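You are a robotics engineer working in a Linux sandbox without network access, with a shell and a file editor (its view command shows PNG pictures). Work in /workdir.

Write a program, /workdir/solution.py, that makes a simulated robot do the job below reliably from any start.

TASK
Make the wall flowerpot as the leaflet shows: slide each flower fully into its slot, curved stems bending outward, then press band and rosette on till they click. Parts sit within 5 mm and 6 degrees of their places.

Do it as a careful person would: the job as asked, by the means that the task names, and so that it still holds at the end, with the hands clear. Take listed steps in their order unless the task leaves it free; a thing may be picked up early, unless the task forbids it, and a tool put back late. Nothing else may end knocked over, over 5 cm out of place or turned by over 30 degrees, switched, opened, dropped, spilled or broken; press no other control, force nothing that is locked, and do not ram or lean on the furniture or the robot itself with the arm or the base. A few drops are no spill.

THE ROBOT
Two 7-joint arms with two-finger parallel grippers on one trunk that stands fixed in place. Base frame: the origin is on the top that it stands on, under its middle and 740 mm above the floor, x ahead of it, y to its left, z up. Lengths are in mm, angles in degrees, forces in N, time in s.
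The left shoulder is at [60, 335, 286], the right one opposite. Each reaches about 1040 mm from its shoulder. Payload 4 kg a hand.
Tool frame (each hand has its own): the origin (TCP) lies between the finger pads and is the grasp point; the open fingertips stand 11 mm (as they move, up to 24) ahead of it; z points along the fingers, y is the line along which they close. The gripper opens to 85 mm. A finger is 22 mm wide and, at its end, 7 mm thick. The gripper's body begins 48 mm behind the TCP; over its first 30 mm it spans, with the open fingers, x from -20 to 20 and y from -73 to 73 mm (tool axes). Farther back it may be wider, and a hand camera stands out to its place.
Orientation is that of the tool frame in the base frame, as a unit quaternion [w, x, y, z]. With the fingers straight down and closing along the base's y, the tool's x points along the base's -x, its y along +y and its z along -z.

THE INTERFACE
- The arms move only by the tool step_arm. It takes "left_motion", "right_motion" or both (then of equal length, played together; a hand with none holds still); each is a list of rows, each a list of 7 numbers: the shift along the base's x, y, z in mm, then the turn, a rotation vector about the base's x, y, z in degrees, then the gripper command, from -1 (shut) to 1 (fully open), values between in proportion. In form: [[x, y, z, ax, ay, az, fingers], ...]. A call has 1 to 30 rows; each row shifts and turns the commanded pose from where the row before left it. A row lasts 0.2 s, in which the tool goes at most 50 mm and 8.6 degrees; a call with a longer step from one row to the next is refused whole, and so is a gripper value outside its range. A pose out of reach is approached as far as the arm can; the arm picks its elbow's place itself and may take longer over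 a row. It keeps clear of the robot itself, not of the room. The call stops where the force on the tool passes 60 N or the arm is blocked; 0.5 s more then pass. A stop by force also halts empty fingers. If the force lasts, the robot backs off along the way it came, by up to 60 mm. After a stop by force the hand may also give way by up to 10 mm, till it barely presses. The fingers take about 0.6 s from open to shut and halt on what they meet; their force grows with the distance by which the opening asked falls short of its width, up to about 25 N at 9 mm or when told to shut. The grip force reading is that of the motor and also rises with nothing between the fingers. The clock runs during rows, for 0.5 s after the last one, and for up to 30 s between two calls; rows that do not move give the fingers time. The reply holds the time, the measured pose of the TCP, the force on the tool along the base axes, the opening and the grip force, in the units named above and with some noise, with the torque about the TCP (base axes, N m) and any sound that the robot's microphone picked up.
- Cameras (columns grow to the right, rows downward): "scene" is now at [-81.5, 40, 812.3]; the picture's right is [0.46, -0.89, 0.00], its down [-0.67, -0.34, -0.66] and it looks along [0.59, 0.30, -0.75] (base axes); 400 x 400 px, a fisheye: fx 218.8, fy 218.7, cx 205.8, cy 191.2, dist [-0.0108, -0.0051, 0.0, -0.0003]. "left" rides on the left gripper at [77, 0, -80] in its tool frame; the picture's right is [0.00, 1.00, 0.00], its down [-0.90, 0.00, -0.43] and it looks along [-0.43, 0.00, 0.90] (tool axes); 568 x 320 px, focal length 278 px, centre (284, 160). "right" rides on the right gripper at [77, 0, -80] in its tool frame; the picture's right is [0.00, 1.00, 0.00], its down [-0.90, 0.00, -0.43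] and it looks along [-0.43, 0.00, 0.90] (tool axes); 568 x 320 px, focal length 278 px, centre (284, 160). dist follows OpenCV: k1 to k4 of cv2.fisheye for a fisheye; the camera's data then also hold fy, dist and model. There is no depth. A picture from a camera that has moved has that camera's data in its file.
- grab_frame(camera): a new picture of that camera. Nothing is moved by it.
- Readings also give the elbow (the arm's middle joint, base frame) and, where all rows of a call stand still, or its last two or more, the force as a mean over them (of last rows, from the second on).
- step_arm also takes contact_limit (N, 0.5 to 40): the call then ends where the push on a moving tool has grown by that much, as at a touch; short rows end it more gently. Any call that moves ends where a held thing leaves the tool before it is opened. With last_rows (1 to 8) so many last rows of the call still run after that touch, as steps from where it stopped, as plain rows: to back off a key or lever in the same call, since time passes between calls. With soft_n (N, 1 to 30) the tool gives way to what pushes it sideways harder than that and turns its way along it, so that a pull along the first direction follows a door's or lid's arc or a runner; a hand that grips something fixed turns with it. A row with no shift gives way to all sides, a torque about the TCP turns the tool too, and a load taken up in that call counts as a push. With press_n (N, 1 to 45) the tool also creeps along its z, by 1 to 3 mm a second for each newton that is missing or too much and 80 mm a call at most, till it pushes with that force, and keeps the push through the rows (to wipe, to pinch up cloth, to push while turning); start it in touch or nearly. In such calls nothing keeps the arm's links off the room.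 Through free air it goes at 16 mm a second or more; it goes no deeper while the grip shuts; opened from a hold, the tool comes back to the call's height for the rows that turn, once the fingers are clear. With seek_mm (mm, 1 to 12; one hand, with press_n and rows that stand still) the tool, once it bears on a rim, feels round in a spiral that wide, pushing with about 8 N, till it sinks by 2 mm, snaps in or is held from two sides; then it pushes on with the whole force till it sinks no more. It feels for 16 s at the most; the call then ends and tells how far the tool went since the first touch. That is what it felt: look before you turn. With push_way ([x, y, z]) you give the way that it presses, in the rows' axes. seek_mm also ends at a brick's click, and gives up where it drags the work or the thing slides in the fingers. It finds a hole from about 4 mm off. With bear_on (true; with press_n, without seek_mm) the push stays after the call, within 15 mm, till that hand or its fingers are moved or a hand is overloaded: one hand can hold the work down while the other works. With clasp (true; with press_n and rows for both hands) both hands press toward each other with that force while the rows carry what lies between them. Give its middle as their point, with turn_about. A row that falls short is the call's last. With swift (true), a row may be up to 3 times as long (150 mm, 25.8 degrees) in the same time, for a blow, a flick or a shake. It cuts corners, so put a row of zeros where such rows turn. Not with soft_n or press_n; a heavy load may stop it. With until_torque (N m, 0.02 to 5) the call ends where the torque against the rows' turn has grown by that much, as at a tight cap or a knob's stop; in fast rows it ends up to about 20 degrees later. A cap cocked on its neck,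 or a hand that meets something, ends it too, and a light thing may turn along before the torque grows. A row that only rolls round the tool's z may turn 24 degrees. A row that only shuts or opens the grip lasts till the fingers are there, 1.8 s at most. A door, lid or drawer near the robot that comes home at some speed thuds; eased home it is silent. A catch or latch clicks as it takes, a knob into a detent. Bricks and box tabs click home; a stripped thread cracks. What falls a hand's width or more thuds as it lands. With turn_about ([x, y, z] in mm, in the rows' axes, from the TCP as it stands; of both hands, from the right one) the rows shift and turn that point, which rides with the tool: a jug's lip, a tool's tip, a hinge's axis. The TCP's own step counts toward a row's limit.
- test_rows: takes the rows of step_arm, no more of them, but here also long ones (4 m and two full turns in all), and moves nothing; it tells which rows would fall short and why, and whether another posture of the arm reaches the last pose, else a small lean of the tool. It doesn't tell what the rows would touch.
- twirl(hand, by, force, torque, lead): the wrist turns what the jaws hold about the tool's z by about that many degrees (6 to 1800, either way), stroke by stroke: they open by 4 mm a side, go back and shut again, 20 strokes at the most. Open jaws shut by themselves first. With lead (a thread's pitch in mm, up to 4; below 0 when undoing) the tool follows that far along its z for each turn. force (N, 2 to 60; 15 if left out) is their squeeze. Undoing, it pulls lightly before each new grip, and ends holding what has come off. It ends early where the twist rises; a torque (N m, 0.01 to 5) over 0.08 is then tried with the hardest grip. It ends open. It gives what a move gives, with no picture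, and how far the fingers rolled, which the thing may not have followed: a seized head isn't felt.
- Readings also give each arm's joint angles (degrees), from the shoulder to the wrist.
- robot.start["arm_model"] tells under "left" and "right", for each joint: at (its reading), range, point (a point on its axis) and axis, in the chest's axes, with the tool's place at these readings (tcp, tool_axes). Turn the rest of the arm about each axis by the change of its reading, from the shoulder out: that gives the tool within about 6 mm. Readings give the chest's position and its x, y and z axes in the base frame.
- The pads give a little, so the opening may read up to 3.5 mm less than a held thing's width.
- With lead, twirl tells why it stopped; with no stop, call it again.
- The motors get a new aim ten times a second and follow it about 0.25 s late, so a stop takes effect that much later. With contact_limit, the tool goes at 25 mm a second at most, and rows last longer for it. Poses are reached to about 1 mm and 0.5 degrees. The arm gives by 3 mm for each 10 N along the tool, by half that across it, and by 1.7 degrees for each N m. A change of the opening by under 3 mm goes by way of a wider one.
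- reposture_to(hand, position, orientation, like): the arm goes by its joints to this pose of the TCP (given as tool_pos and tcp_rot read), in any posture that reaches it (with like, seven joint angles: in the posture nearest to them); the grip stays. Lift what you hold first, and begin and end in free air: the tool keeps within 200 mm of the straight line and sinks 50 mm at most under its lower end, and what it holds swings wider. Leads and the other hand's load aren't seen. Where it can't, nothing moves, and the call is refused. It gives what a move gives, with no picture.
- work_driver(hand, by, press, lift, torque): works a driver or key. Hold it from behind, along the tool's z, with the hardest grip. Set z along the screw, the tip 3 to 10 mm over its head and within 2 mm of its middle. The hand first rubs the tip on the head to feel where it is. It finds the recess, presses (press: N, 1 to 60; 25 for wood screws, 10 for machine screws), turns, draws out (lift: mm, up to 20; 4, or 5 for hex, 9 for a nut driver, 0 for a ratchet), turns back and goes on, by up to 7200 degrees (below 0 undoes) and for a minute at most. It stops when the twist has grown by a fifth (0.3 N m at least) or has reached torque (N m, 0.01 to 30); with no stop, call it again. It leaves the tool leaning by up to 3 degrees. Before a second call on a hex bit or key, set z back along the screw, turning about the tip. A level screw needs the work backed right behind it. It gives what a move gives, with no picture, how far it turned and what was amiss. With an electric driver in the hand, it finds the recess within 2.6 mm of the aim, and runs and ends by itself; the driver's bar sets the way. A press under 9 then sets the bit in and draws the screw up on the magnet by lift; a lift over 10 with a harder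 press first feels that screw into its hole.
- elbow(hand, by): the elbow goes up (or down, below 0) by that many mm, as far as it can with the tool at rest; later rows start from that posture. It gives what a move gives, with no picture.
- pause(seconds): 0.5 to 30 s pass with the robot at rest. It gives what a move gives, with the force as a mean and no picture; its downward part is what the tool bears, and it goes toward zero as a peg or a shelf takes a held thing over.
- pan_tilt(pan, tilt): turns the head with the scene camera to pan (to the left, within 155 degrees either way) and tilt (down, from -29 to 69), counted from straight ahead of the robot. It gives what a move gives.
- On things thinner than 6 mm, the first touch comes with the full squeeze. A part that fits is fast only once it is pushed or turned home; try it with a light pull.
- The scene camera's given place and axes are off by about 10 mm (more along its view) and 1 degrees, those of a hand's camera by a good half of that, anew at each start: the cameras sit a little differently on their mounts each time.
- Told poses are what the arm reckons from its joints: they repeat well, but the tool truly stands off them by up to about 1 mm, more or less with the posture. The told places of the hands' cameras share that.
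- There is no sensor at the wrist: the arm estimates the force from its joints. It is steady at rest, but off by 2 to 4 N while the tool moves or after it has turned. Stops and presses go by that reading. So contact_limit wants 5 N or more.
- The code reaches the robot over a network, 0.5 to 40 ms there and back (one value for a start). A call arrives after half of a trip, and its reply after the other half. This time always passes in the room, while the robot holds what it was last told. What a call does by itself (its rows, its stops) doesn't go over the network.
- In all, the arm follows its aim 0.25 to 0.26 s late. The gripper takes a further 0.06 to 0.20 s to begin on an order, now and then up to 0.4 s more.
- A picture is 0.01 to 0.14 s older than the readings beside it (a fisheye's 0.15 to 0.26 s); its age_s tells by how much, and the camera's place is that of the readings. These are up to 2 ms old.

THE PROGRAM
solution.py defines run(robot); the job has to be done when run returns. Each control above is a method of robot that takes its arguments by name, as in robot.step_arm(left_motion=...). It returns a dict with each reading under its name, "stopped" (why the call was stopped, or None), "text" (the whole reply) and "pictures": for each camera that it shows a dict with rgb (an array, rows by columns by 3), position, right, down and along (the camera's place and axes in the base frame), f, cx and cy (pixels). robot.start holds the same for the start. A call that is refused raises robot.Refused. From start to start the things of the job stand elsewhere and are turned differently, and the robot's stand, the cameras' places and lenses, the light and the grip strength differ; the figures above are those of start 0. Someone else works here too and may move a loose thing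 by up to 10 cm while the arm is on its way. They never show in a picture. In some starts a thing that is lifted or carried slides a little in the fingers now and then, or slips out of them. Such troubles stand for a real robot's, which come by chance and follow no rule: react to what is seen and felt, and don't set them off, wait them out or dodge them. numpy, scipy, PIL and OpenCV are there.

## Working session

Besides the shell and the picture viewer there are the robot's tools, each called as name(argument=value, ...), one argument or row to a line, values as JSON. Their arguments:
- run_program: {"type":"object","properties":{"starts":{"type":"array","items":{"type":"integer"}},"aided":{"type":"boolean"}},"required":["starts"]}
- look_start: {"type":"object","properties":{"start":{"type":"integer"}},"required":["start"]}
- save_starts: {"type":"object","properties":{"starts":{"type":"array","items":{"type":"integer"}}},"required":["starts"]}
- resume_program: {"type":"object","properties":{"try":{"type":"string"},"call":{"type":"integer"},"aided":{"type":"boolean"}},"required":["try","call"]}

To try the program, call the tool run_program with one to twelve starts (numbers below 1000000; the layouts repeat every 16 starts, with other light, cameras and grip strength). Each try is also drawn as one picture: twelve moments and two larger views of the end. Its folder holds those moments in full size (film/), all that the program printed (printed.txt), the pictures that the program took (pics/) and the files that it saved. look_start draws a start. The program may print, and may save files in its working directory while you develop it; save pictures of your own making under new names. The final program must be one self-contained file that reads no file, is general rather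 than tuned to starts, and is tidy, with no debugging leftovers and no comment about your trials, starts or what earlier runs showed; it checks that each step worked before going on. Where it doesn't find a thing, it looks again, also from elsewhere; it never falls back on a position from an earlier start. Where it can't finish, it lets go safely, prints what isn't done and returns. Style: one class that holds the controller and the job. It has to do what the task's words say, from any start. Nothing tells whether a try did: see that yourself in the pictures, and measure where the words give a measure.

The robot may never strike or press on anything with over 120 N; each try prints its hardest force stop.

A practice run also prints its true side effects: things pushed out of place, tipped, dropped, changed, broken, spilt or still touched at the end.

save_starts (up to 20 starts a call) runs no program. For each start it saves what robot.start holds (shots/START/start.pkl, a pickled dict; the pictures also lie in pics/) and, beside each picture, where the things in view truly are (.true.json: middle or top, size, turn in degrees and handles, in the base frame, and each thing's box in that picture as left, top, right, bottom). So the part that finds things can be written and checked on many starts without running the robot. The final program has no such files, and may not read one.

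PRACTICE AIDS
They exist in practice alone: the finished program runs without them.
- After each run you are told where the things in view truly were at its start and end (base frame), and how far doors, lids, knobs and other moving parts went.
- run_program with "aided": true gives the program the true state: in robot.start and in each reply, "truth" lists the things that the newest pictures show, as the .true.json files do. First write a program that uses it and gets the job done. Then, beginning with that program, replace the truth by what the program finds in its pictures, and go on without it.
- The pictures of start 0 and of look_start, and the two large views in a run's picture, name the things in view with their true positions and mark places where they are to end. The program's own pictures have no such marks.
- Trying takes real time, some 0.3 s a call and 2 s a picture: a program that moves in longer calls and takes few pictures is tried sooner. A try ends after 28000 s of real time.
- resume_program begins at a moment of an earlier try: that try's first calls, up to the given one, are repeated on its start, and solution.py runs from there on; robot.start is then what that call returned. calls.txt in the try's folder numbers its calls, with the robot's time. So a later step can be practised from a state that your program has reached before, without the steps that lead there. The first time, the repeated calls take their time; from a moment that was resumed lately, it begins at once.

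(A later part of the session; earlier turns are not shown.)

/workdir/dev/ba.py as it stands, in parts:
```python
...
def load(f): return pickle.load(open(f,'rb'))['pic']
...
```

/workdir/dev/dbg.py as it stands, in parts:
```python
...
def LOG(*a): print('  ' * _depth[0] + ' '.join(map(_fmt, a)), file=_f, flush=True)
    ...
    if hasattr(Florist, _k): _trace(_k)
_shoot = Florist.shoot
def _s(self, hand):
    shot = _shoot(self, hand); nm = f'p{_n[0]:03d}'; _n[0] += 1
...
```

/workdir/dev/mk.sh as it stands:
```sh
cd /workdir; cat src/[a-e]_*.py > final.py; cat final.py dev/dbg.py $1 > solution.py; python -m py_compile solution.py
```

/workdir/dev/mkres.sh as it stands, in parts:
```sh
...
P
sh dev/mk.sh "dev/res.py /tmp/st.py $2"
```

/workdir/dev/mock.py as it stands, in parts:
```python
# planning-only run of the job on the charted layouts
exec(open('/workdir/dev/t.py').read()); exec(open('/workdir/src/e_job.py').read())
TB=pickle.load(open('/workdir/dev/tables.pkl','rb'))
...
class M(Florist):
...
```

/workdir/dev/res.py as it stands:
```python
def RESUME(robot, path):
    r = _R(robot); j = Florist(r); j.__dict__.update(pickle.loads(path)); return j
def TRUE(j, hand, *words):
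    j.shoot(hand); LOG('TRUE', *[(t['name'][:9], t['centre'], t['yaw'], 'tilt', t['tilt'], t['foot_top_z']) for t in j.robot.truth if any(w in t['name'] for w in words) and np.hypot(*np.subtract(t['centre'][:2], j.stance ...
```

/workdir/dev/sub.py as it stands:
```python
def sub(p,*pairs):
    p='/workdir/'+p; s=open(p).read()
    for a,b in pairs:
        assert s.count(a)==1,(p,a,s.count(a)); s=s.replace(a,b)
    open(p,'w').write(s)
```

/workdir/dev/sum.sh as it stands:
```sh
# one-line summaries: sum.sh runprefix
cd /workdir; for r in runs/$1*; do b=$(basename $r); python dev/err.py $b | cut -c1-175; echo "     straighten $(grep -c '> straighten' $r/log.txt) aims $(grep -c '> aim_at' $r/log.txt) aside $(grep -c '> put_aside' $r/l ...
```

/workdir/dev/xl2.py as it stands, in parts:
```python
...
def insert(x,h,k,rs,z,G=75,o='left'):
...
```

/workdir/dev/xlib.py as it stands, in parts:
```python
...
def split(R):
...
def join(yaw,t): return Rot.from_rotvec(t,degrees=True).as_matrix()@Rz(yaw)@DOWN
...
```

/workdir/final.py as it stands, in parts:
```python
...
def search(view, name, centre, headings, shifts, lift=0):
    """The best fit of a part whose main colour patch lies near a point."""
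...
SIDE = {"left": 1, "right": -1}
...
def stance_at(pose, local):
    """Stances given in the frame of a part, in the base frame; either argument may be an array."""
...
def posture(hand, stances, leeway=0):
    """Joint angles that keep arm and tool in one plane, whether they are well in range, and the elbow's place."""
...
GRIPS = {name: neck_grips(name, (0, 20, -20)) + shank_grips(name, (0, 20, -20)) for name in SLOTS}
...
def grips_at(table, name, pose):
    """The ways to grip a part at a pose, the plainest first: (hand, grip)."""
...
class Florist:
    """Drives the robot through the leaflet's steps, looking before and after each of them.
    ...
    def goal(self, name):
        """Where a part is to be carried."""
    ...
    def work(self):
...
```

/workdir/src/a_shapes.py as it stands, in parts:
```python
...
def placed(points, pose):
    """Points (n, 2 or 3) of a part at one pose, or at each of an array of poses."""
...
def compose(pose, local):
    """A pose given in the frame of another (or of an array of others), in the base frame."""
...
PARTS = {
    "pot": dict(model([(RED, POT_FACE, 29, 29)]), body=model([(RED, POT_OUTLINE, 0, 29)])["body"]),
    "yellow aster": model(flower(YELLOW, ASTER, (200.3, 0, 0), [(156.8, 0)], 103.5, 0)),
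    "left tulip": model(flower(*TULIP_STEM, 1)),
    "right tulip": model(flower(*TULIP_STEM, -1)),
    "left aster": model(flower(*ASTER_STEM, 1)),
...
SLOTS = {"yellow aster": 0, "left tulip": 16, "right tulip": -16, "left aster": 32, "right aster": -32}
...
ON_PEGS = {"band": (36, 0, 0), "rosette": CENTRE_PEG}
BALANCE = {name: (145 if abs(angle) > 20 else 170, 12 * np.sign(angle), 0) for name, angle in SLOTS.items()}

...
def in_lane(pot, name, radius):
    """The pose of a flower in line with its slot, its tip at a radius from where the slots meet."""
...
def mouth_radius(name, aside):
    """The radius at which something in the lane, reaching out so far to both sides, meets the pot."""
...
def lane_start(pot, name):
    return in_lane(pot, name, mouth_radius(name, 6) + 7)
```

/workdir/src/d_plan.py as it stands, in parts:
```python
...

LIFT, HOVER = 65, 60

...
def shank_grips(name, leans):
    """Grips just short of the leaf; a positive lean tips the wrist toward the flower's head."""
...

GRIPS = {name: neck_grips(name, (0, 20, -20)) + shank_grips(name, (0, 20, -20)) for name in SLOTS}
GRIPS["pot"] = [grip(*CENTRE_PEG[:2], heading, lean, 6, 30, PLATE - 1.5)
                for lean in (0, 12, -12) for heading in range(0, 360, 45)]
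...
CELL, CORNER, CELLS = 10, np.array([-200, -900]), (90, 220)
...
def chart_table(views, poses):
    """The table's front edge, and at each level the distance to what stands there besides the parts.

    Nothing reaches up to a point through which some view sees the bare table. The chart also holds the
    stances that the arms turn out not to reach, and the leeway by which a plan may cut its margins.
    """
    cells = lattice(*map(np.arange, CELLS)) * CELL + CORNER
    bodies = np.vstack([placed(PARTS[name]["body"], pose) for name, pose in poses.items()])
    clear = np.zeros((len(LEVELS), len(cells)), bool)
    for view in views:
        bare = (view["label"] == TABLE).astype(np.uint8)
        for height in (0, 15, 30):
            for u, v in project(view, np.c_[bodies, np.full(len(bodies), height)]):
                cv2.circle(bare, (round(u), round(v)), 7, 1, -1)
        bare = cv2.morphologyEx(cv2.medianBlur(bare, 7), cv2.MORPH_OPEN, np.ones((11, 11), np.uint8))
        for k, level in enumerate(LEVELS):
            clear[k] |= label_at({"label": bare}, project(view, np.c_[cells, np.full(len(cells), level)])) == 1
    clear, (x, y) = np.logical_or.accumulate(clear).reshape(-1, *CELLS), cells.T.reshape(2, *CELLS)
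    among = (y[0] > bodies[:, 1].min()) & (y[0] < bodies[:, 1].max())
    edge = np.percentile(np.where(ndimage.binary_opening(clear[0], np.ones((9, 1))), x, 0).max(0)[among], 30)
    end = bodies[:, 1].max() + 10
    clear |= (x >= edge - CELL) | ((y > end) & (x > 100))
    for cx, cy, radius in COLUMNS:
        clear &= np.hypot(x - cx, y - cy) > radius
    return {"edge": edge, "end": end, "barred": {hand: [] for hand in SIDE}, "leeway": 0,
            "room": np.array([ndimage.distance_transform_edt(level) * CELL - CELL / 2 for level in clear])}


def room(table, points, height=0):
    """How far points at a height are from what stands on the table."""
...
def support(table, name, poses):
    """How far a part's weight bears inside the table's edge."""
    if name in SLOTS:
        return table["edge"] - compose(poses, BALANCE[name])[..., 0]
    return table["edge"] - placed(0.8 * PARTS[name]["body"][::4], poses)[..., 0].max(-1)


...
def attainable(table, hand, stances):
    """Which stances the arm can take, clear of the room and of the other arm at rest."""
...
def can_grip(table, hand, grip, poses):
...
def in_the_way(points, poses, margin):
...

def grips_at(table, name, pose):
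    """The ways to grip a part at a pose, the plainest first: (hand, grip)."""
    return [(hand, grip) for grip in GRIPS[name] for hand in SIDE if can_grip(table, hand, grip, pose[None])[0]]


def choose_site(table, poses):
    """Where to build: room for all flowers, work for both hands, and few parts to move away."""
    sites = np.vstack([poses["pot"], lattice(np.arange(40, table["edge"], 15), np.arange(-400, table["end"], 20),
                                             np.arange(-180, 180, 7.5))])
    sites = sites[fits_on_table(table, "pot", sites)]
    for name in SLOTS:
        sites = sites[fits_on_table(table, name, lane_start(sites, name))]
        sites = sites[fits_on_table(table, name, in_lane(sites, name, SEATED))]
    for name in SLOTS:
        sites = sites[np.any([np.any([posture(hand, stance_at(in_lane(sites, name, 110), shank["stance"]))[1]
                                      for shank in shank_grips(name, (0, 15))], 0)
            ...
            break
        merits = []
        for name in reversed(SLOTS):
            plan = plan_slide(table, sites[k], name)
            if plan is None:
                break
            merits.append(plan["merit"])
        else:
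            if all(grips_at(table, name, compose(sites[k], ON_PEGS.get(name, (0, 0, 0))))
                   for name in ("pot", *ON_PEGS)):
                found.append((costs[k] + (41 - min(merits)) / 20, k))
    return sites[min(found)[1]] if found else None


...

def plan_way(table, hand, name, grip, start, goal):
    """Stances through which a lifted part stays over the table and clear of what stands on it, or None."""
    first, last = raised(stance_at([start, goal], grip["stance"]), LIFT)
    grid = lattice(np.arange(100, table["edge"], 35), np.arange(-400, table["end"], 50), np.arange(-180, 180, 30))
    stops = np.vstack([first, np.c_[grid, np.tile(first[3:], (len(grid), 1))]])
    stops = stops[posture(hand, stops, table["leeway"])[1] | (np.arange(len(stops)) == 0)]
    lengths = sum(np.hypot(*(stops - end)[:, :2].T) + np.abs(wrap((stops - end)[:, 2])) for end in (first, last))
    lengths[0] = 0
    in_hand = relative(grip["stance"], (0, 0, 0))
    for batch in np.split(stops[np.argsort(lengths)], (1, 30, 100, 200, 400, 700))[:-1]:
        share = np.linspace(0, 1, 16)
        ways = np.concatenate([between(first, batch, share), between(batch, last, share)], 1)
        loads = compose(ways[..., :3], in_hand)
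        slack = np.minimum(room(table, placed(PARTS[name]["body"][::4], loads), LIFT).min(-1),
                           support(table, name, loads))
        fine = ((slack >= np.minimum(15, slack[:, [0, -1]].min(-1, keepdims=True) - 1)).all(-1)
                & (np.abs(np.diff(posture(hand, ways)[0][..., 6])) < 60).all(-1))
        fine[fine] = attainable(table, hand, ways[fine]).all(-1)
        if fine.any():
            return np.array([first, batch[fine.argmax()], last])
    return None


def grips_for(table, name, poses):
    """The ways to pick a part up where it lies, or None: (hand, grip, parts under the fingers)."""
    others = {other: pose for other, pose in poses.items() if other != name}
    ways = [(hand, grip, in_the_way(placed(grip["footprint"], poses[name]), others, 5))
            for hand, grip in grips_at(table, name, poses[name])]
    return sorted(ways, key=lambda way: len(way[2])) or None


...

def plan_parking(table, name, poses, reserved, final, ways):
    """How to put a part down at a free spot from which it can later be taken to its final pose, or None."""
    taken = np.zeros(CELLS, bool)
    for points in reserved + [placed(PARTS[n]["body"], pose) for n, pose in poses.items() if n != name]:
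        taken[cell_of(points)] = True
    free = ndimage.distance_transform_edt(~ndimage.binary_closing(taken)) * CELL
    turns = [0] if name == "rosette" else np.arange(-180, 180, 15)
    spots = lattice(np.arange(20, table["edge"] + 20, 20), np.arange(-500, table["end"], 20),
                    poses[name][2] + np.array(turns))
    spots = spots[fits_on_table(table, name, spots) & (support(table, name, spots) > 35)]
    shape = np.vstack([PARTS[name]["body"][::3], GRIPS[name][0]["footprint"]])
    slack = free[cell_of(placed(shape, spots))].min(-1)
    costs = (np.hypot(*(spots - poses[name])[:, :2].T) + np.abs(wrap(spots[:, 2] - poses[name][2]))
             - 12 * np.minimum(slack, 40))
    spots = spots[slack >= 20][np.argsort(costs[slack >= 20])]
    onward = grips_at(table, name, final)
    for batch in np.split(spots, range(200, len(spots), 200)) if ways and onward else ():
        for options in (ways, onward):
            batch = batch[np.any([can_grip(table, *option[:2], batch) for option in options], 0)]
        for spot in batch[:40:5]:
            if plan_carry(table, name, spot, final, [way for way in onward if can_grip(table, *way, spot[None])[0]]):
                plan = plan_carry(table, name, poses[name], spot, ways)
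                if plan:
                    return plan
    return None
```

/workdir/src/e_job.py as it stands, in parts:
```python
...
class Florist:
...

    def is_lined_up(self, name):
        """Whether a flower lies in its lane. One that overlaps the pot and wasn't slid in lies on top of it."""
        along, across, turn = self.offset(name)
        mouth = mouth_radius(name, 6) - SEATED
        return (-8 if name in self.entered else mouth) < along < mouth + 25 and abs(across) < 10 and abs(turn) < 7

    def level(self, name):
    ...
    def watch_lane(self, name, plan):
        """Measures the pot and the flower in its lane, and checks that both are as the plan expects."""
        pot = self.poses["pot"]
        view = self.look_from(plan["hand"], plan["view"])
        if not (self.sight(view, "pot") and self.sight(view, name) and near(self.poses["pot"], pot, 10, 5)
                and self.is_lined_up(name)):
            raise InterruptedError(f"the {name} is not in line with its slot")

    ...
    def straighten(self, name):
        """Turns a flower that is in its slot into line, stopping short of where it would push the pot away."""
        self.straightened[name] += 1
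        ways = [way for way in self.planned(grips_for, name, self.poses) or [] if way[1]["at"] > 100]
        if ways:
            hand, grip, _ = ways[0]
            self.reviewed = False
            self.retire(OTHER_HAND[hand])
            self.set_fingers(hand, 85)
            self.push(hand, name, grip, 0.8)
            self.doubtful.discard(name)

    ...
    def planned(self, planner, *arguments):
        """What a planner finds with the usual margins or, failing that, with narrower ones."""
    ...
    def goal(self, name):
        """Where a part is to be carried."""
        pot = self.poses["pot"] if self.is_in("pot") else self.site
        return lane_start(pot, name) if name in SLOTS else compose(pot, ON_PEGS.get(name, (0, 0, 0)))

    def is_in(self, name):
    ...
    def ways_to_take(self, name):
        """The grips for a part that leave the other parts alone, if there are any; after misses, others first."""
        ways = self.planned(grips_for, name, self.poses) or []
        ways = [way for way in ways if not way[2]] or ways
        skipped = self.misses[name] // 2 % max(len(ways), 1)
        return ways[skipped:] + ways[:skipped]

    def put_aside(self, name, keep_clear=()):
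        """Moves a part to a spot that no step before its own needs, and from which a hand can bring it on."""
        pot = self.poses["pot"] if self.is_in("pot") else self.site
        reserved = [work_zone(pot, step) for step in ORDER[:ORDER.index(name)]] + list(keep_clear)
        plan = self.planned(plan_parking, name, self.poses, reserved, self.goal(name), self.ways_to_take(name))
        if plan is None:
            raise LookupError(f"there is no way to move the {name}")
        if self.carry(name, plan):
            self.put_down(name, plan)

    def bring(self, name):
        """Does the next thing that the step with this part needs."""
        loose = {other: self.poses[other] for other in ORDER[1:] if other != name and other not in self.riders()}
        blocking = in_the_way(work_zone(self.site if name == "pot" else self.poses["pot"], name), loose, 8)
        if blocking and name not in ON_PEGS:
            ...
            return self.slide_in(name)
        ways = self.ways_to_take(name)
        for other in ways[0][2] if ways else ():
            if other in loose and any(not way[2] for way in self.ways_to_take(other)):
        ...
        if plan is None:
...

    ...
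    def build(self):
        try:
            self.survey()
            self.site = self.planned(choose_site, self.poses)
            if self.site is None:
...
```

View /tmp/m.png

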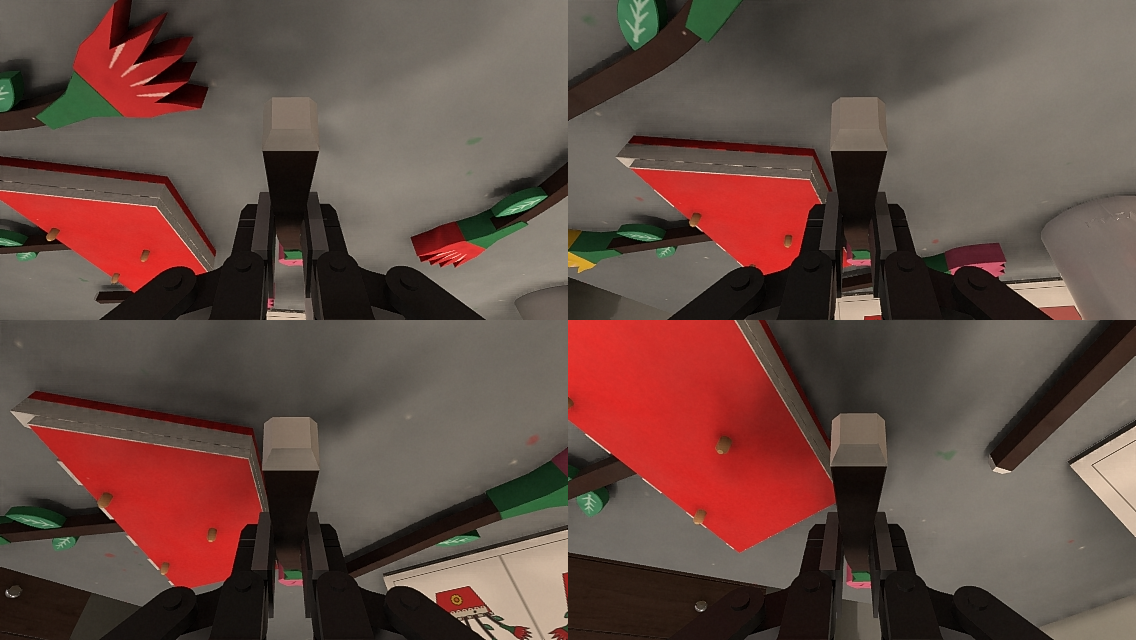

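```bash
cd /workdir && python - <<'E'
import sys; sys.path.insert(0,'/workdir/dev')
from sub import sub
sub('dev/dbg.py',("_shoot = Florist.shoot\n","""_go = Florist.go_along
def _g(self, hand, way):
    _go(self, hand, way)
    if TILT:
        T = self.robot.r.grab_frame(camera=hand).get('truth') or []; _n[1] += 1
        LOG('TILT', self.load['name'], self.load['grip']['stance'], 'gf', self.state[hand + '_grip_force'], *[(t['name'][:7], t['centre'][2], t['tilt']) for t in T if t['centre'][2] > 42 and t['name'] != 'leaflet'])
Florist.go_along = _g; TILT = True
_shoot = Florist.shoot
"""))
E
cat dev/mock.py; cat runs/030_start*/log.txt runs/028*/log.txt runs/027*/log.txt | grep -E "> carry (left|right|yellow)" | sed -E 's/.*carry (\w+ \w+) .*stance=\[([-0-9.]+) [^ ]+ [^ ]+ [^ ]+ ([-0-9.]+)\].*/\2 \3/' | awk '{k=($1<100?"shank":"neck")" "$2; c[k]++} END{for(k in c)print k,c[k]}'
```

```text
# planning-only run of the job on the charted layouts
exec(open('/workdir/dev/t.py').read()); exec(open('/workdir/src/e_job.py').read())
TB=pickle.load(open('/workdir/dev/tables.pkl','rb'))
ab=lambda m:''.join(w[0] for w in m.split())
class M(Florist):
    def __init__(s,tb,T):
        s.table=dict(tb,barred={h:[] for h in SIDE},leeway=0); s.poses=dict(T); s.load=None; s.clicked={}; s.entered=set(); s.doubtful=set(); s.misses=dict.fromkeys(PARTS,0); s.straightened=dict.fromkeys(SLOTS,0); s.seat=None; s.reviewed=False; s.log=[]
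    def planned(s,planner,*a):
        for leeway in (0,5,10):
            plan=planner(dict(s.table,leeway=leeway),*a)
            if plan is not None:
                if leeway: s.log.append(f'[{planner.__name__[-5:]}{leeway}]')
                return plan
    def carry(s,name,plan):
        g=plan['grip']; s.log.append(('' if near(plan['goal'],s.goal(name),1,1) else 'P:')+ab(name)+'/'+plan['hand'][0]+(str(int(g['stance'][4])) if g['stance'][4] else '')+('S' if name in SLOTS and g['at']<100 else '')); return True
    def put_down(s,name,plan): s.record(name,plan['goal'])
    def press_on(s,name,plan): s.poses[name]=plan['goal']; s.clicked[name]=True
    def review(s): s.reviewed=True
    def slide_in(s,name):
        p=s.planned(plan_slide,s.poses['pot'],name); h=p['hold']; s.log.append('(%s%d,%d)'%(p['hand'][0],wrap(h[2]+(180 if h[4]<0 else 0)-180),abs(h[4]))); s.entered.add(name); s.poses[name]=in_lane(s.poses['pot'],name,SEATED)
if __name__=='__main__':
  for n in (map(int,sys.argv[1:]) if sys.argv[1:] else TB):
    m=M(*TB[n]); t=time.time(); m.site=m.planned(choose_site,m.poses); t1=time.time()-t
    try: m.work()
    except Exception as e: m.log.append('FAIL '+repr(e))
    print(n,'%.0f+%.0fs'%(t1,time.time()-t-t1),m.site,*m.log,flush=True)
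neck 0.0 78
shank 20.0 4
neck -20.0 41
shank -20.0 13
neck 20.0 9
shank 0.0 9
```

```bash
cd /workdir && nproc; cp -r src /tmp/src_bak && sed -i 's/GRIPS = {name: neck_grips(name, (0, 20, -20)) + shank_grips(name, (0, 20, -20)) for name in SLOTS}/GRIPS = {name: neck_grips(name, (0, 20, -20)) for name in SLOTS}/' src/c_arms.py src/d_plan.py && grep -n "^GRIPS = " src/*.py && (for g in "0 1 2 3" "4 5 6 7" "8 9 10 11" "12 13 14 15"; do python dev/mock.py $g > /tmp/mock_${g%% *}.txt 2>&1 & done; wait; cat /tmp/mock_0.txt /tmp/mock_4.txt /tmp/mock_8.txt /tmp/mock_12.txt)
```

```text
2
src/d_plan.py:31:GRIPS = {name: neck_grips(name, (0, 20, -20)) for name in SLOTS}
0 12+3s [355. 520. 120.] p/l P:rt/l ya/l (l-40,35) lt/l (l-40,35) rt/l (l-40,35) P:la/l-20 la/l (l-40,35) ra/l-20 (l-40,35) b/l r/l
1 8+3s [295. 500. 105.] p/l12 P:la/l ya/l20 (l0,35) lt/l-20 (l0,35) rt/l (l0,35) la/l (l0,35) P:ra/r-20 ra/l20 (l0,35) b/l-20 r/l
2 10+2s [160. 200. -15.] P:r/l-20 p/r [carry5] ya/l-20 (l80,20) lt/l (l80,20) rt/l20 (l80,20) [carry5] la/l-20 (l80,20) ra/r (l80,20) b/l20 r/l-20
3 12+7s [ 310.  260. -120.] P:lt/l-20 P:ra/r-20 p/l P:b/l ya/l (r0,35) lt/l-20 (r0,35) P:rt/l20 rt/r20 (r0,20) la/l (r0,20) ra/r-20 (r0,35) b/l r/l
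4 14+2s [310.   20.  112.5] p/l ya/l-20 (l0,20) lt/r (r80,35) FAIL LookupError('there is no way to move the right tulip')
5 7+4s [205. 560. 105.] P:la/l p/l P:rt/l ya/l (l0,35) lt/l-20 (l0,35) rt/l (l0,35) la/l (l0,35) P:ra/r ra/l20 (l0,35) [carry5] b/l r/l20
6 11+6s [ 310.  260. -120.] P:lt/r P:ra/r-20 p/l P:b/l ya/l (r0,35) lt/r (r0,35) P:rt/l20 rt/r (r0,20) la/l (r0,20) ra/r-20 (r0,35) b/l r/l-20
7 18+3s [190.  520.   67.5] p/l12 P:la/l P:r/l ya/l (l40,35) lt/l-20 (l40,35) rt/l (l40,35) la/l (l40,35) ra/l-20 (l40,35) b/l r/l20
8 14+9s [ 340.  260. -120.] P:lt/r p/l P:b/l ya/l (r0,35) lt/r (r0,20) [carry10] rt/l20 (r0,20) la/l (r0,20) P:ra/l ra/r-20 (r0,35) b/r r/r20
9 17+4s [190.  500.   67.5] P:r/l p/l12 P:la/l ya/l (l40,35) lt/l-20 (l40,35) rt/l (l40,35) la/l (l40,35) ra/l20 (l40,35) P:b/r b/l20 r/l20
10 17+2s [190. 220.   0.] P:r/r20 p/r ya/l (l40,20) lt/l (l40,20) rt/l20 (l40,20) [carry5] la/l-20 (l40,20) ra/r (l40,20) b/r-20 r/r20
11 4+1s [205.  540.   97.5] P:rt/l-20 P:la/l [carry5] p/l12 ya/l (l0,35) P:lt/r lt/l-20 (l0,35) rt/l-20 (l0,35) la/l (l0,35) ra/l-20 (l0,35) b/l r/l20
12 19+6s [ 310.  240. -120.] p/r P:lt/l P:ra/r-20 ya/l (r0,35) lt/l (r0,35) P:rt/l-20 rt/r (r0,20) la/l-20 (r0,20) ra/r-20 (r0,20) b/l r/r-20
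13 7+2s [190. 540.  75.] p/l12 P:la/l ya/l-20 (l40,35) lt/l-20 (l40,35) rt/l (l40,35) la/l (l40,35) ra/l-20 (l40,35) b/l r/l20
14 9+4s [190.  500.   67.5] p/l-12 P:rt/l [s_for10] [carry10] ya/l20 (l40,35) lt/l-20 (l40,35) P:la/l rt/l (l40,35) la/l (l40,35) ra/l-20 (l40,35) b/l20 r/l20
15 15+3s [355.  60. 120.] P:b/l p/l P:lt/l-20 P:ra/l-20 ya/l-20 (l0,35) lt/l-20 (r80,35) rt/l (l0,35) la/l-20 (l0,35) ra/l (l0,35) b/l r/l
```

```bash
cd /workdir && cat > /tmp/d4.py <<'E'
__name__='x'; exec(open('/workdir/dev/mock.py').read())
tb,T=TB[4]; m=M(tb,T); m.site=np.array([310,20,112.5])
try: m.work()
except LookupError as e: print(e)
n='right tulip'; print(m.poses[n],m.goal(n),tb['edge'])
for lw in (0,5,10):
    t=dict(m.table,leeway=lw)
    for nm,p in (('now',m.poses[n]),('goal',m.goal(n))):
        print(lw,nm,[(h,g['stance'][[2,4]].round().tolist()) for h,g in grips_at(t,n,p)])
for g in GRIPS[n]:
    s=stance_at(m.goal(n),g['stance']); print(s,[(posture(h,s)[0].round().tolist(),bool(posture(h,s)[1])) for h in SIDE])
E
python /tmp/d4.py; sh dev/mk.sh
```

```text
there is no way to move the right tulip
[325.66 380.85 156.  ] [320.65  95.72  96.5 ] 450.0
0 now []
0 goal [('left', [-5.0, 0.0]), ('right', [-5.0, 0.0]), ('left', [175.0, 0.0]), ('right', [175.0, 0.0]), ('left', [-5.0, -20.0]), ('right', [-5.0, -20.0]), ('left', [175.0, 20.0]), ('right', [175.0, 20.0])]
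5 now []
5 goal [('left', [-5.0, 0.0]), ('right', [-5.0, 0.0]), ('left', [175.0, 0.0]), ('right', [175.0, 0.0]), ('left', [-5.0, -20.0]), ('right', [-5.0, -20.0]), ('left', [175.0, 20.0]), ('right', [175.0, 20.0])]
10 now []
10 goal [('left', [-5.0, 0.0]), ('right', [-5.0, 0.0]), ('left', [175.0, 0.0]), ('right', [175.0, 0.0]), ('left', [-5.0, -20.0]), ('right', [-5.0, -20.0]), ('left', [175.0, 20.0]), ('right', [175.0, 20.0])]
[307.84 231.14  91.9   27.08   0.  ] [([23.0, 31.0, 0.0, 139.0, -0.0, 9.0, 65.0], True), ([66.0, 58.0, 0.0, 66.0, 0.0, 56.0, -154.0], True)]
[307.84 231.14 -88.1   27.08   0.  ] [([23.0, 31.0, 0.0, 139.0, -0.0, 9.0, -115.0], True), ([66.0, 58.0, 0.0, 66.0, 0.0, 56.0, 26.0], True)]
[307.84 236.99  91.9   29.39  20.  ] [([-26.0, 38.0, -33.0, 144.0, 0.0, 1.0, 87.0], False), ([72.0, 78.0, 8.0, 22.0, 0.0, 98.0, -157.0], False)]
[307.84 236.99 -88.1   29.39 -20.  ] [([-26.0, 38.0, -33.0, 144.0, 0.0, 1.0, -93.0], False), ([72.0, 78.0, 8.0, 22.0, 0.0, 98.0, 23.0], False)]
[307.84 225.3   91.9   29.39 -20.  ] [([59.0, 39.0, 25.0, 129.0, -0.0, 28.0, 51.0], True), ([53.0, 50.0, -14.0, 91.0, 0.0, 23.0, -148.0], True)]
[307.84 225.3  -88.1   29.39  20.  ] [([59.0, 39.0, 25.0, 129.0, -0.0, 28.0, -129.0], True), ([53.0, 50.0, -14.0, 91.0, 0.0, 23.0, 32.0], True)]
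```

run_program(
  starts=[27,21],
  aided=true,
)

```text
start 27: the program ran to its end; ended at 1185 s after 593 calls; force stops 0; side effects: none; picture: runs/032_start27/film.png
truly, at the start (base frame, mm): slotted flowerpot middle [267.0, 359.0, 19.0], turned 175.0 degrees; aster stem middle [298.0, 560.0, 11.0], turned 107.0 degrees; tulip stem middle [127.0, 140.0, 11.0], turned 96.0 degrees; aster stem middle [243.0, 810.0, 11.0], turned 77.0 degrees; tulip stem middle [108.0, 611.0, 11.0], turned 168.0 degrees; aster stem middle [250.0, 234.0, 11.0], turned 93.0 degrees; scalloped rim band middle [278.0, -22.0, 6.0], turned 99.0 degrees; foam rosette middle [136.0, -15.0, 8.0], turned -121.0 degrees; folded white t-shirt middle [251.0, -275.0, 30.0], turned 91.0 degrees; folded blue t-shirt middle [256.0, -269.0, 10.0], turned 89.0 degrees
truly, at the end (base frame, mm): slotted flowerpot middle [208.0, 551.0, 19.0], turned 7.0 degrees; aster stem middle [83.0, 604.0, 11.0], turned 39.0 degrees; tulip stem middle [124.0, 653.0, 11.0], turned 22.0 degrees; aster stem middle [193.0, 677.0, 11.0], turned 6.0 degrees; tulip stem middle [267.0, 670.0, 11.0], turned -9.0 degrees; aster stem middle [319.0, 631.0, 11.0], turned -26.0 degrees; scalloped rim band middle [204.0, 584.0, 35.0], turned 7.0 degrees; foam rosette middle [210.0, 534.0, 37.0], turned -29.0 degrees
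The flowerpot is finished.

start 21: the program ran to its end; ended at 1044 s after 531 calls; force stops 0; side effects: none; picture: runs/032_start21/film.png
truly, at the start (base frame, mm): slotted flowerpot middle [267.0, 480.0, 19.0], turned -176.0 degrees; aster stem middle [177.0, 629.0, 11.0], turned 77.0 degrees; tulip stem middle [162.0, 111.0, 11.0], turned 93.0 degrees; aster stem middle [155.0, 872.0, 11.0], turned 88.0 degrees; tulip stem middle [239.0, 751.0, 11.0], turned 101.0 degrees; aster stem middle [137.0, 223.0, 11.0], turned 88.0 degrees; scalloped rim band middle [159.0, -45.0, 6.0], turned 146.0 degrees; foam rosette middle [307.0, 353.0, 8.0], turned -146.0 degrees
truly, at the end (base frame, mm): slotted flowerpot middle [187.0, 508.0, 19.0], turned 8.0 degrees; aster stem middle [63.0, 560.0, 11.0], turned 39.0 degrees; tulip stem middle [103.0, 610.0, 11.0], turned 23.0 degrees; aster stem middle [170.0, 634.0, 11.0], turned 8.0 degrees; tulip stem middle [246.0, 627.0, 11.0], turned -9.0 degrees; aster stem middle [298.0, 590.0, 11.0], turned -26.0 degrees; scalloped rim band middle [183.0, 541.0, 35.0], turned 8.0 degrees; foam rosette middle [190.0, 490.0, 37.0], turned -64.0 degrees
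The flowerpot is finished.
```

```bash
cd /workdir && sh dev/sum.sh 032; grep -h TILT runs/032_start*/log.txt | sed -E 's/^ +//' | cut -c1-140
```

```text
032_start21 98 ya 0.9(0.6,-0.7,0) lt 3.6(1.7,-3.2,-1) rt 3.6(0.4,-3.6,-1) la 2.0(1.0,-1.8,-1) ra 3.9(1.0,-3.7,-2) b 0.7,0 r 0.5,0 The flowerpot is finished.
     straighten 2 aims 2 aside 5 refused 0  1 ('the yellow aster is not between the fingers') 
032_start27 115 ya 0.6(0.4,-0.5,-1) lt 1.4(1.0,-1.0,-1) rt 1.8(1.1,-1.4,0) la 1.4(1.3,0.5,0) ra 2.5(0.4,-2.5,-1) b 0.2,0 r 0.9,0 The flowerpot is finished.
     straighten 4 aims 2 aside 3 refused 0  2 ('the left tulip is not in line with its slot') 1 ('the fingers came down on something at the left tulip') 
TILT pot [-18.0 0.0 0.0 54.7 0.0] gf 35.30 ('slotted', 84.0, 0)
TILT pot [-13.0 0.0 0.0 56.4 12.0] gf 34.80 ('slotted', 84.0, 0)
TILT right tulip [136.0 -2.6 -4.6 27.1 0.0] gf 36.70 ('tulip s', 75.0, 0)
TILT left aster [144.5 9.5 23.0 26.6 0.0] gf 37.10 ('aster s', 76.0, 0)
TILT yellow aster [149.0 0.0 0.0 27.1 0.0] gf 36.80 ('aster s', 76.0, 0)
TILT left tulip [130.2 1.9 4.6 29.4 -20.0] gf 37.30 ('tulip s', 76.0, 0)
TILT right tulip [136.0 -2.6 175.4 27.1 0.0] gf 37.00 ('tulip s', 75.0, 3)
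TILT left aster [144.5 9.5 23.0 26.6 0.0] gf 37.10 ('aster s', 76.0, 1)
TILT right aster [144.5 -9.5 -23.0 26.6 0.0] gf 36.40 ('aster s', 76.0, 0)
TILT right aster [139.5 -6.4 157.0 28.9 20.0] gf 37.10 ('aster s', 76.0, 0)
TILT band [-3.0 0.0 -90.0 26.4 0.0] gf 36.70 ('scallop', 71.0, 0)
TILT band [-3.0 -8.0 -90.0 28.7 20.0] gf 37.00 ('scallop', 71.0, 0)
TILT rosette [7.2 2.3 18.0 27.6 20.0] gf 36.90 ('foam ro', 73.0, 0)
TILT right tulip [130.2 -1.9 -4.6 29.4 -20.0] gf 23.60 ('tulip s', 75.0, 0)
TILT left aster [144.5 9.5 23.0 26.6 0.0] gf 24.10 ('aster s', 76.0, 0)
TILT pot [-14.4 3.6 45.0 56.4 12.0] gf 23.00 ('slotted', 83.0, 3)
TILT yellow aster [149.0 0.0 0.0 27.1 0.0] gf 24.50 ('aster s', 76.0, 0)
TILT left tulip [136.0 2.6 4.6 27.1 0.0] gf 23.80 ('tulip s', 76.0, 0)
TILT left tulip [130.2 1.9 4.6 29.4 -20.0] gf 24.10 ('tulip s', 77.0, 4)
TILT left tulip [136.0 2.6 4.6 27.1 0.0] gf 23.40 ('tulip s', 77.0, 0)
TILT left tulip [136.0 2.6 4.6 27.1 0.0] gf 23.50 ('tulip s', 77.0, 0)
TILT right tulip [130.2 -1.9 -4.6 29.4 -20.0] gf 23.60 ('tulip s', 76.0, 1)
TILT left aster [144.5 9.5 23.0 26.6 0.0] gf 23.60 ('aster s', 76.0, 0)
TILT right aster [139.5 -6.4 -23.0 28.9 -20.0] gf 23.50 ('aster s', 77.0, 0)
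TILT band [-3.0 0.0 90.0 26.4 0.0] gf 23.50 ('scallop', 70.0, 0)
TILT rosette [7.2 2.3 18.0 27.6 20.0] gf 23.70 ('foam ro', 72.0, 0)
```

```bash
cd /workdir && awk '/TILT left tulip \[130.2/{f=1} f' runs/032_start27/log.txt | head -150 | grep -E "fit|SETBACK|OFFSET|STOP|> carry|> push|put_down|contact_limit|heard" | sed -E 's/^ +//' | cut -c1-150 | head -42
```

```text
> put_down left tulip {hand=left grip={stance=[130.2 1.9 4.6 29.4 -20.0]} goal=[157.6 605.6 113.6]}
. 180 step l 370.60 [103.4, 724.4, 30.3] F [-0.4, 1.3, 5.8] op 12.40 contact_limit=8
fit left tulip {pose=[147.6 605.4 110.3] score=1.00 seen=1.00 spread=0.30} moved [3.8 9.3 -3.3] lift 0.00
fit pot {pose=[205.9 543.0 97.3] score=0.95 seen=0.99 spread=0.35} moved [-2.7 -0.8 -0.3] lift 0.00
fit left tulip {pose=[146.8 605.8 110.3] score=0.92 seen=0.74 spread=0.42} moved [0.7 0.6 -0.0] lift 0.00
SETBACK InterruptedError('the left tulip is not in line with its slot')
fit pot {pose=[205.8 542.5 97.1] score=0.94 seen=1.00 spread=0.27} moved [-0.5 0.2 -0.2] lift 0.00
fit left tulip {pose=[147.3 605.6 110.4] score=0.99 seen=1.00 spread=0.27} moved [-0.4 -0.4 0.1] lift 0.00
fit pot {pose=[206.0 543.1 97.2] score=0.95 seen=0.99 spread=0.36} moved [0.6 -0.2 0.1] lift 0.00
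fit left tulip {pose=[146.9 606.1 110.3] score=0.91 seen=0.71 spread=0.41} moved [0.6 0.2 -0.1] lift 0.00
SETBACK InterruptedError('the left tulip is not in line with its slot')
fit pot {pose=[205.6 542.7 97.1] score=0.95 seen=1.00 spread=0.26} moved [-0.3 0.4 -0.1] lift 0.00
fit left tulip {pose=[146.9 605.0 110.4] score=0.99 seen=1.00 spread=0.27} moved [-1.1 0.4 0.0] lift 0.00
> carry left tulip {hand=left grip={stance=[136.0 2.6 4.6 27.1 0.0]} goal=[158.9 603.3 113.1]}
fit left tulip {pose=[147.5 605.5 110.3] score=0.99 seen=0.99 spread=0.31} moved [0.3 -0.8 -0.1] lift 0.00
fit left tulip {pose=[147.8 605.5 110.4] score=0.96 seen=0.89 spread=0.30} moved [-0.1 -0.3 0.1] lift 0.00
. 204 step l 421.20 [98.2, 731.1, 26.8] F [0.1, 0.4, 0.4] op 24.50 contact_limit=8
> put_down left tulip {hand=left grip={stance=[136.0 2.6 4.6 27.1 0.0]} goal=[158.9 603.3 113.1]}
. 209 step l 428.00 [103.2, 727.4, 27.0] F [-0.4, 0.1, 2.3] op 13.70 contact_limit=8
fit left tulip {pose=[161.9 605.3 113.9] score=0.98 seen=0.99 spread=0.31} moved [0.6 -3.6 0.8] lift 0.00
fit pot {pose=[206.0 542.7 97.2] score=0.96 seen=0.99 spread=0.36} moved [-0.1 -0.4 0.1] lift 0.00
fit left tulip {pose=[161.3 605.5 113.8] score=0.92 seen=0.74 spread=0.43} moved [0.5 0.5 -0.0] lift 0.00
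OFFSET left tulip [72.2 -2.9 0.6] pot [206.0 542.7 97.2]
fit pot {pose=[206.8 542.7 96.8] score=0.99 seen=1.00 spread=0.18} moved [-0.1 -0.9 -0.4] lift 0.00
. 221 step r 458.30 [213.3, 491.6, 54.8] F [-0.6, -1.7, 4.1] op 0.00 contact_limit=6
fit pot {pose=[206.5 545.3 97.0] score=0.95 seen=0.98 spread=0.38} moved [2.6 0.0 0.2] lift 0.00
fit left tulip {pose=[161.3 605.6 113.8] score=0.92 seen=0.74 spread=0.46} moved [0.1 -0.0 -0.0] lift 0.00
OFFSET left tulip [70.0 -1.2 0.8] pot [206.5 545.3 97.0]
> push left left tulip {stance=[77.0 0.0 180.0 27.1 0.0]} 4
fit left tulip {pose=[160.8 605.2 113.8] score=0.84 seen=0.54 spread=0.27} moved [-0.2 0.6 -0.1] lift 0.00
. 229 step l 469.60 [130.2, 675.7, 36.6] F [0.7, 0.6, 0.2] op 26.50 contact_limit=8 STOP the force on the tool changed by as much as w
SETBACK InterruptedError('the fingers came down on something at the left tulip')
fit pot {pose=[206.8 544.4 96.7] score=0.94 seen=1.00 spread=0.33} moved [-1.0 -0.2 -0.4] lift 0.00
fit left tulip {pose=[159.9 643.3 115.8] score=0.52 seen=0.88 spread=2.29} moved [35.4 -14.2 2.2] lift 0.00
fit left tulip {pose=[186.7 600.5 118.7] score=0.26 seen=0.99 spread=2.19} moved [-14.5 -21.8 5.2] lift 0.00
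fit left tulip {pose=[153.6 658.9 116.6] score=0.98 seen=1.00 spread=0.46} moved [0.0 -0.0 0.0] lift 0.00
> carry left tulip {hand=left grip={stance=[136.0 2.6 4.6 27.1 0.0]} goal=[160.6 605.3 112.7]}
fit left tulip {pose=[153.1 658.6 116.6] score=0.99 seen=0.99 spread=0.31} moved [-0.0 0.6 -0.0] lift 0.00
```

```bash
cd /workdir && python - <<'E'
import sys; sys.path.insert(0,'/workdir/dev')
from sub import sub
sub('src/d_plan.py',
('''    """How far a part's weight bears inside the table's edge."""
    if name in SLOTS:
        return table["edge"] - compose(poses, BALANCE[name])[..., 0]
    return table["edge"] - placed(0.8 * PARTS[name]["body"][::4], poses)[..., 0].max(-1)
''','''    """How far a part's weight bears inside the table's front edge and its end."""
    points = placed([BALANCE[name]] if name in SLOTS else 0.8 * PARTS[name]["body"][::4], poses)
    return ((table["edge"], table["end"]) - points).min((-1, -2))
'''),
('''def grips_at(table, name, pose):
    """The ways to grip a part at a pose, the plainest first: (hand, grip)."""
    return [(hand, grip) for grip in GRIPS[name] for hand in SIDE if can_grip(table, hand, grip, pose[None])[0]]
''','''def grips_at(table, name, pose, grips=GRIPS):
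    """The ways to grip a part at a pose, the plainest first: (hand, grip)."""
    return [(hand, grip) for grip in grips.get(name, ()) for hand in SIDE if can_grip(table, hand, grip, pose[None])[0]]
'''),
('''            if all(grips_at(table, name, compose(sites[k], ON_PEGS.get(name, (0, 0, 0))))
                   for name in ("pot", *ON_PEGS)):
''','''            if all(grips_at(table, name, set_down_at(sites[k], name)) for name in PARTS):
'''),
('''def plan_way(table, hand, name, grip, start, goal):
    """Stances through which a lifted part stays over the table and clear of what stands on it, or None."""
''','''def plan_way(table, hand, name, grip, start, goal):
    """Stances through which a lifted part stays over the table and clear of what stands on it, or None.

    The head of a flower held by its shank may trail on the table, and so has to go round the other parts.
    """
    trails, body = name in SLOTS and grip["at"] < LEAF_AT, PARTS[name]["body"][::4]
    others = cKDTree(np.vstack([placed(PARTS[n]["body"], pose) for n, pose in table["poses"].items() if n != name]))
'''),
('''        slack = np.minimum(room(table, placed(PARTS[name]["body"][::4], loads), LIFT).min(-1),
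                           support(table, name, loads))
''','''        slack = np.minimum(room(table, placed(body, loads), 0 if trails else LIFT).min(-1), support(table, name, loads))
'''),
('''        fine[fine] = attainable(table, hand, ways[fine]).all(-1)
''','''        if trails:
            fine &= (others.query(placed(body[body[:, 0] > LEAF_AT], loads[:, 1:]))[0] > 12).all((-1, -2))
        fine[fine] = attainable(table, hand, ways[fine]).all(-1)
'''),
('''def grips_for(table, name, poses):
    """The ways to pick a part up where it lies, or None: (hand, grip, parts under the fingers)."""
    others = {other: pose for other, pose in poses.items() if other != name}
    ways = [(hand, grip, in_the_way(placed(grip["footprint"], poses[name]), others, 5))
            for hand, grip in grips_at(table, name, poses[name])]
''','''def grips_for(table, name, grips):
    """The ways to pick a part up where it lies, or None: (hand, grip, parts under the fingers)."""
    others = dict(table["poses"])
    pose = others.pop(name)
    ways = [(hand, grip, in_the_way(placed(grip["footprint"], pose), others, 5))
            for hand, grip in grips_at(table, name, pose, grips)]
'''),
('''def plan_parking(table, name, poses, reserved, final, ways):
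    """How to put a part down at a free spot from which it can later be taken to its final pose, or None."""
    taken = np.zeros(CELLS, bool)
''','''def plan_parking(table, name, reserved, final, ways):
    """How to put a part down at a free spot from which it can later be taken to its final pose, or None."""
    poses, taken = table["poses"], np.zeros(CELLS, bool)
'''),
('''def choose_site(table, poses):
    """Where to build: room for all flowers, work for both hands, and few parts to move away."""
''','''def choose_site(table):
    """Where to build: room for all flowers, work for both hands, and few parts to move away."""
    poses = table["poses"]
'''),
('''GRIPS["pot"] = [''','''SHANK_GRIPS = {name: shank_grips(name, (0, 20, -20)) for name in SLOTS}
GRIPS["pot"] = ['''),
("LIFT, HOVER = 65, 60","LIFT, HOVER, LEAF_AT = 65, 60, 100"),
('''    Nothing reaches up to a point through which some view sees the bare table. The chart also holds the
    stances that the arms turn out not to reach, and the leeway by which a plan may cut its margins.
''','''    Nothing reaches up to a point through which some view sees the bare table. The chart also holds where the
    parts lie, the stances that the arms turn out not to reach, and the leeway by which a plan may cut its margins.
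'''),
('''"end": end, "barred"''','''"end": end, "poses": poses, "barred"'''),
)
sub('src/a_shapes.py',
("(145 if abs(angle) > 20 else 170, 12 * np.sign(angle), 0)","(145 if abs(angle) > 20 else 170, 12 * np.sign(angle))"),
('''    return in_lane(pot, name, mouth_radius(name, 6) + 7)
''','''    return in_lane(pot, name, mouth_radius(name, 6) + 7)


def set_down_at(pot, name):
    """Where a part is carried to, for a pot at a pose."""
    return lane_start(pot, name) if name in SLOTS else compose(pot, ON_PEGS.get(name, (0, 0, 0)))
'''))
sub('src/e_job.py',
('''    def is_lined_up(self, name):''','''    def is_lined_up(self, name, spare=0):'''),
('''        return (-8 if name in self.entered else mouth) < along < mouth + 25 and abs(across) < 10 and abs(turn) < 7
''','''        return max((-8 if name in self.entered else mouth) - along, along - mouth - 25, abs(across) - 9,
                   abs(turn) - 6) < spare
'''),
("and self.is_lined_up(name)):\n            raise","and self.is_lined_up(name, 3)):\n            raise"),
('''        ways = [way for way in self.planned(grips_for, name, self.poses) or [] if way[1]["at"] > 100]
''','''        ways = self.planned(grips_for, name, GRIPS)
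'''),
('''        pot = self.poses["pot"] if self.is_in("pot") else self.site
        return lane_start(pot, name) if name in SLOTS else compose(pot, ON_PEGS.get(name, (0, 0, 0)))
''','''        return set_down_at(self.poses["pot"] if self.is_in("pot") else self.site, name)
'''),
('''        ways = self.planned(grips_for, name, self.poses) or []
''','''        ways = self.planned(grips_for, name, GRIPS) or self.planned(grips_for, name, SHANK_GRIPS) or []
'''),
("self.planned(plan_parking, name, self.poses, reserved,","self.planned(plan_parking, name, reserved,"),
("self.planned(choose_site, self.poses)","self.planned(choose_site)"),
('''        ways = self.ways_to_take(name)
        for other in''','''        if support(self.table, name, self.goal(name)) < 0:
            raise LookupError(f"the {name} would fall off the table")
        ways = self.ways_to_take(name)
        for other in'''),
)
sub('dev/mock.py',("s.poses=dict(T);","s.poses=s.table['poses']=dict(T);"),("m.planned(choose_site,m.poses)","m.planned(choose_site)"))
sub('dev/res.py',("return j\n","j.table['poses'] = j.poses; return j\n"))
E
grep -n "BALANCE" src/*.py; cat > dev/mockall.sh <<'E'
cd /workdir; (python dev/mock.py 0 1 2 3 4 5 6 7 > /tmp/mock_a.txt 2>&1 & python dev/mock.py 8 9 10 11 12 13 14 15 > /tmp/mock_b.txt 2>&1; wait); cat /tmp/mock_a.txt /tmp/mock_b.txt | sed -E 's/ \([lr]-?[0-9]+,[0-9]+\)//g'
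E
sh dev/mockall.sh
```

```text
src/a_shapes.py:173:BALANCE = {name: (145 if abs(angle) > 20 else 170, 12 * np.sign(angle)) for name, angle in SLOTS.items()}
src/d_plan.py:88:    points = placed([BALANCE[name]] if name in SLOTS else 0.8 * PARTS[name]["body"][::4], poses)
0 6+1s [355. 520. 120.] p/l P:rt/l ya/l lt/l rt/l P:la/l-20 la/l ra/l-20 b/l r/l
1 4+1s [295. 500. 105.] p/l12 P:la/l ya/l20 lt/l-20 rt/l la/l P:ra/r-20 ra/l20 b/l-20 r/l
2 5+1s [160. 200. -15.] P:r/l-20 p/r [carry5] ya/l-20 lt/l rt/l20 [carry5] la/l-20 ra/r b/l20 r/l-20
3 6+3s [ 310.  260. -120.] P:lt/l-20 P:ra/r-20 p/l P:b/l ya/l lt/l-20 P:rt/l20 rt/r20 la/l ra/r-20 b/l r/l
4 6+2s [310.   20.  112.5] p/l ya/l-20 lt/r rt/l-20S la/l-20 P:r/l ra/l b/l r/l
5 4+2s [205. 560. 105.] P:la/l p/l P:rt/l ya/l lt/l-20 rt/l la/l P:ra/r ra/l20 [carry5] b/l r/l20
6 5+4s [ 310.  260. -120.] P:lt/r P:ra/r-20 p/l P:b/l ya/l lt/r P:rt/l20 rt/r la/l ra/r-20 b/l r/l-20
7 10+2s [190.  520.   67.5] p/l12 P:la/l P:r/l ya/l lt/l-20 rt/l la/l ra/l-20 b/l r/l20
8 7+4s [ 340.  260. -120.] P:lt/r p/l P:b/l ya/l lt/r [carry10] rt/l20 la/l P:ra/l ra/r-20 b/r r/r20
9 8+2s [190.  500.   67.5] P:r/l p/l12 P:la/l ya/l lt/l-20 rt/l la/l ra/l20 P:b/r b/l20 r/l20
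10 9+1s [190. 220.   0.] P:r/r20 p/r ya/l lt/l rt/l20 [carry5] la/l-20 ra/r b/r-20 r/r20
11 3+2s [205.  540.   97.5] P:rt/l-20 P:la/l [carry5] p/l12 ya/l P:lt/r lt/l-20 rt/l-20 la/l ra/l-20 b/l r/l20
12 8+3s [ 310.  240. -120.] p/r P:lt/l P:ra/r-20 ya/l lt/l P:rt/l-20 rt/r la/l-20 ra/r-20 b/l r/r-20
13 4+1s [190. 540.  75.] p/l12 P:la/l ya/l-20 lt/l-20 rt/l la/l ra/l-20 b/l r/l20
14 5+2s [190.  500.   67.5] p/l-12 P:rt/l [s_for10] [carry10] ya/l20 lt/l-20 P:la/l rt/l la/l ra/l-20 b/l20 r/l20
15 9+2s [355.  60. 120.] P:b/l p/l P:lt/l-20 P:ra/l-20 ya/l-20 lt/l-20 rt/l la/l-20 ra/l b/l r/l
```

```bash
cd /workdir && python - <<'E'
import glob,re
for f in sorted(glob.glob('/workdir/runs/0[23]*/log.txt')):
    L=open(f).read().split('\n')
    for i,l in enumerate(L):
        if 'SETBACK' in l and ('between the fingers' in l or ('did not get' in l and 'held' in L[i-1])):
            j=i
            while j>0 and '> take ' not in L[j]: j-=1
            mv=[x.strip() for x in L[j:i] if x.strip().startswith('.')]
            k=[n for n,x in enumerate(mv) if 'contact_limit' in x]
            after=mv[k[0]+1:] if k else mv
            nxt=[x for x in L[i:i+40] if 'fit ' in x][:1]
            print(f.split('/')[-2],' '.join(L[j].split()[2:5])[:22],'|',' '.join('%s z%s op%s'%(x.split()[2],re.search(r', ([-0-9.]+)\] F',x)[1],re.search(r'op ([-0-9.]+)',x)[1]) for x in after),'|',re.sub(r'.*(score=\S+).*(moved .*?\]).*',r'\1 \2',nxt[0]) if nxt else '')
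E
```

```text
026_start11 left rosette {stance=[ | step z27.5 op40.70 step z92.3 op40.70 repo z92.3 op0.00 | score=0.00 moved [0.0 0.0 0.0]
026_start7 left pot {stance=[-15. | step z56.4 op5.70 step z121.3 op0.00 | score=0.93 moved [-12.8 2.8 2.2]
026_start7 left left aster | step z26.4 op25.50 step z91.6 op25.50 repo z91.3 op0.00 | score=0.36 moved [17.9 -48.5 8.3]
027_start12 right right aster | step z28.6 op0.00 | score=0.00 moved [0.0 0.0 0.0]
028_start18 left left tulip | step z27.1 op0.00 | score=0.00 moved [0.0 0.0 0.0]
028_start22 left rosette {stance=[ | step z27.7 op38.90 step z92.6 op38.90 repo z92.5 op38.90 repo z93.0 op38.90 repo z92.7 op38.90 repo z92.7 op38.90 step z116.2 op38.90 step z70.2 op38.90 step z65.4 op38.90 step z65.1 op38.90 step z113.3 op38.90 step z66.9 op38.90 step z65.3 op38.90 step z65.0 op38.90 step z113.5 op38.90 step z66.5 op38.90 step z65.6 op38.90 step z65.3 op38.90 step z88.6 op38.90 repo z92.6 op38.90 repo z92.2 op38.90 repo z92.7 op0.00 | score=0.94 moved [5.1 -5.1 6.2]
030_start17 left yellow aster | step z29.0 op0.00 | score=-0.00 moved [0.0 0.0 0.0]
030_start19 left rosette {stance=[ | step z25.7 op38.80 step z89.7 op38.80 repo z90.3 op0.00 | score=0.00 moved [0.0 0.0 0.0]
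030_start25 left pot {stance=[-14. | step z56.5 op5.60 step z121.5 op5.60 repo z122.0 op5.60 repo z121.5 op5.60 repo z121.5 op5.60 repo z119.3 op0.00 | score=0.99 moved [-4.9 9.2 -22.4]
030_start27 left pot {stance=[-14. | step z56.1 op5.60 step z121.7 op0.00 | score=0.93 moved [-1.8 -0.5 -0.1]
030_start27 left yellow aster | step z26.8 op12.10 step z92.1 op12.10 repo z91.9 op12.10 repo z92.4 op0.00 | score=0.98 moved [-2.5 -64.1 17.8]
030_start30 left left tulip | step z29.5 op13.40 step z94.4 op13.40 repo z93.7 op0.00 | score=0.13 moved [16.7 6.2 3.5]
032_start21 left yellow aster | step z26.8 op0.00 | score=0.00 moved [0.0 0.0 0.0]
```

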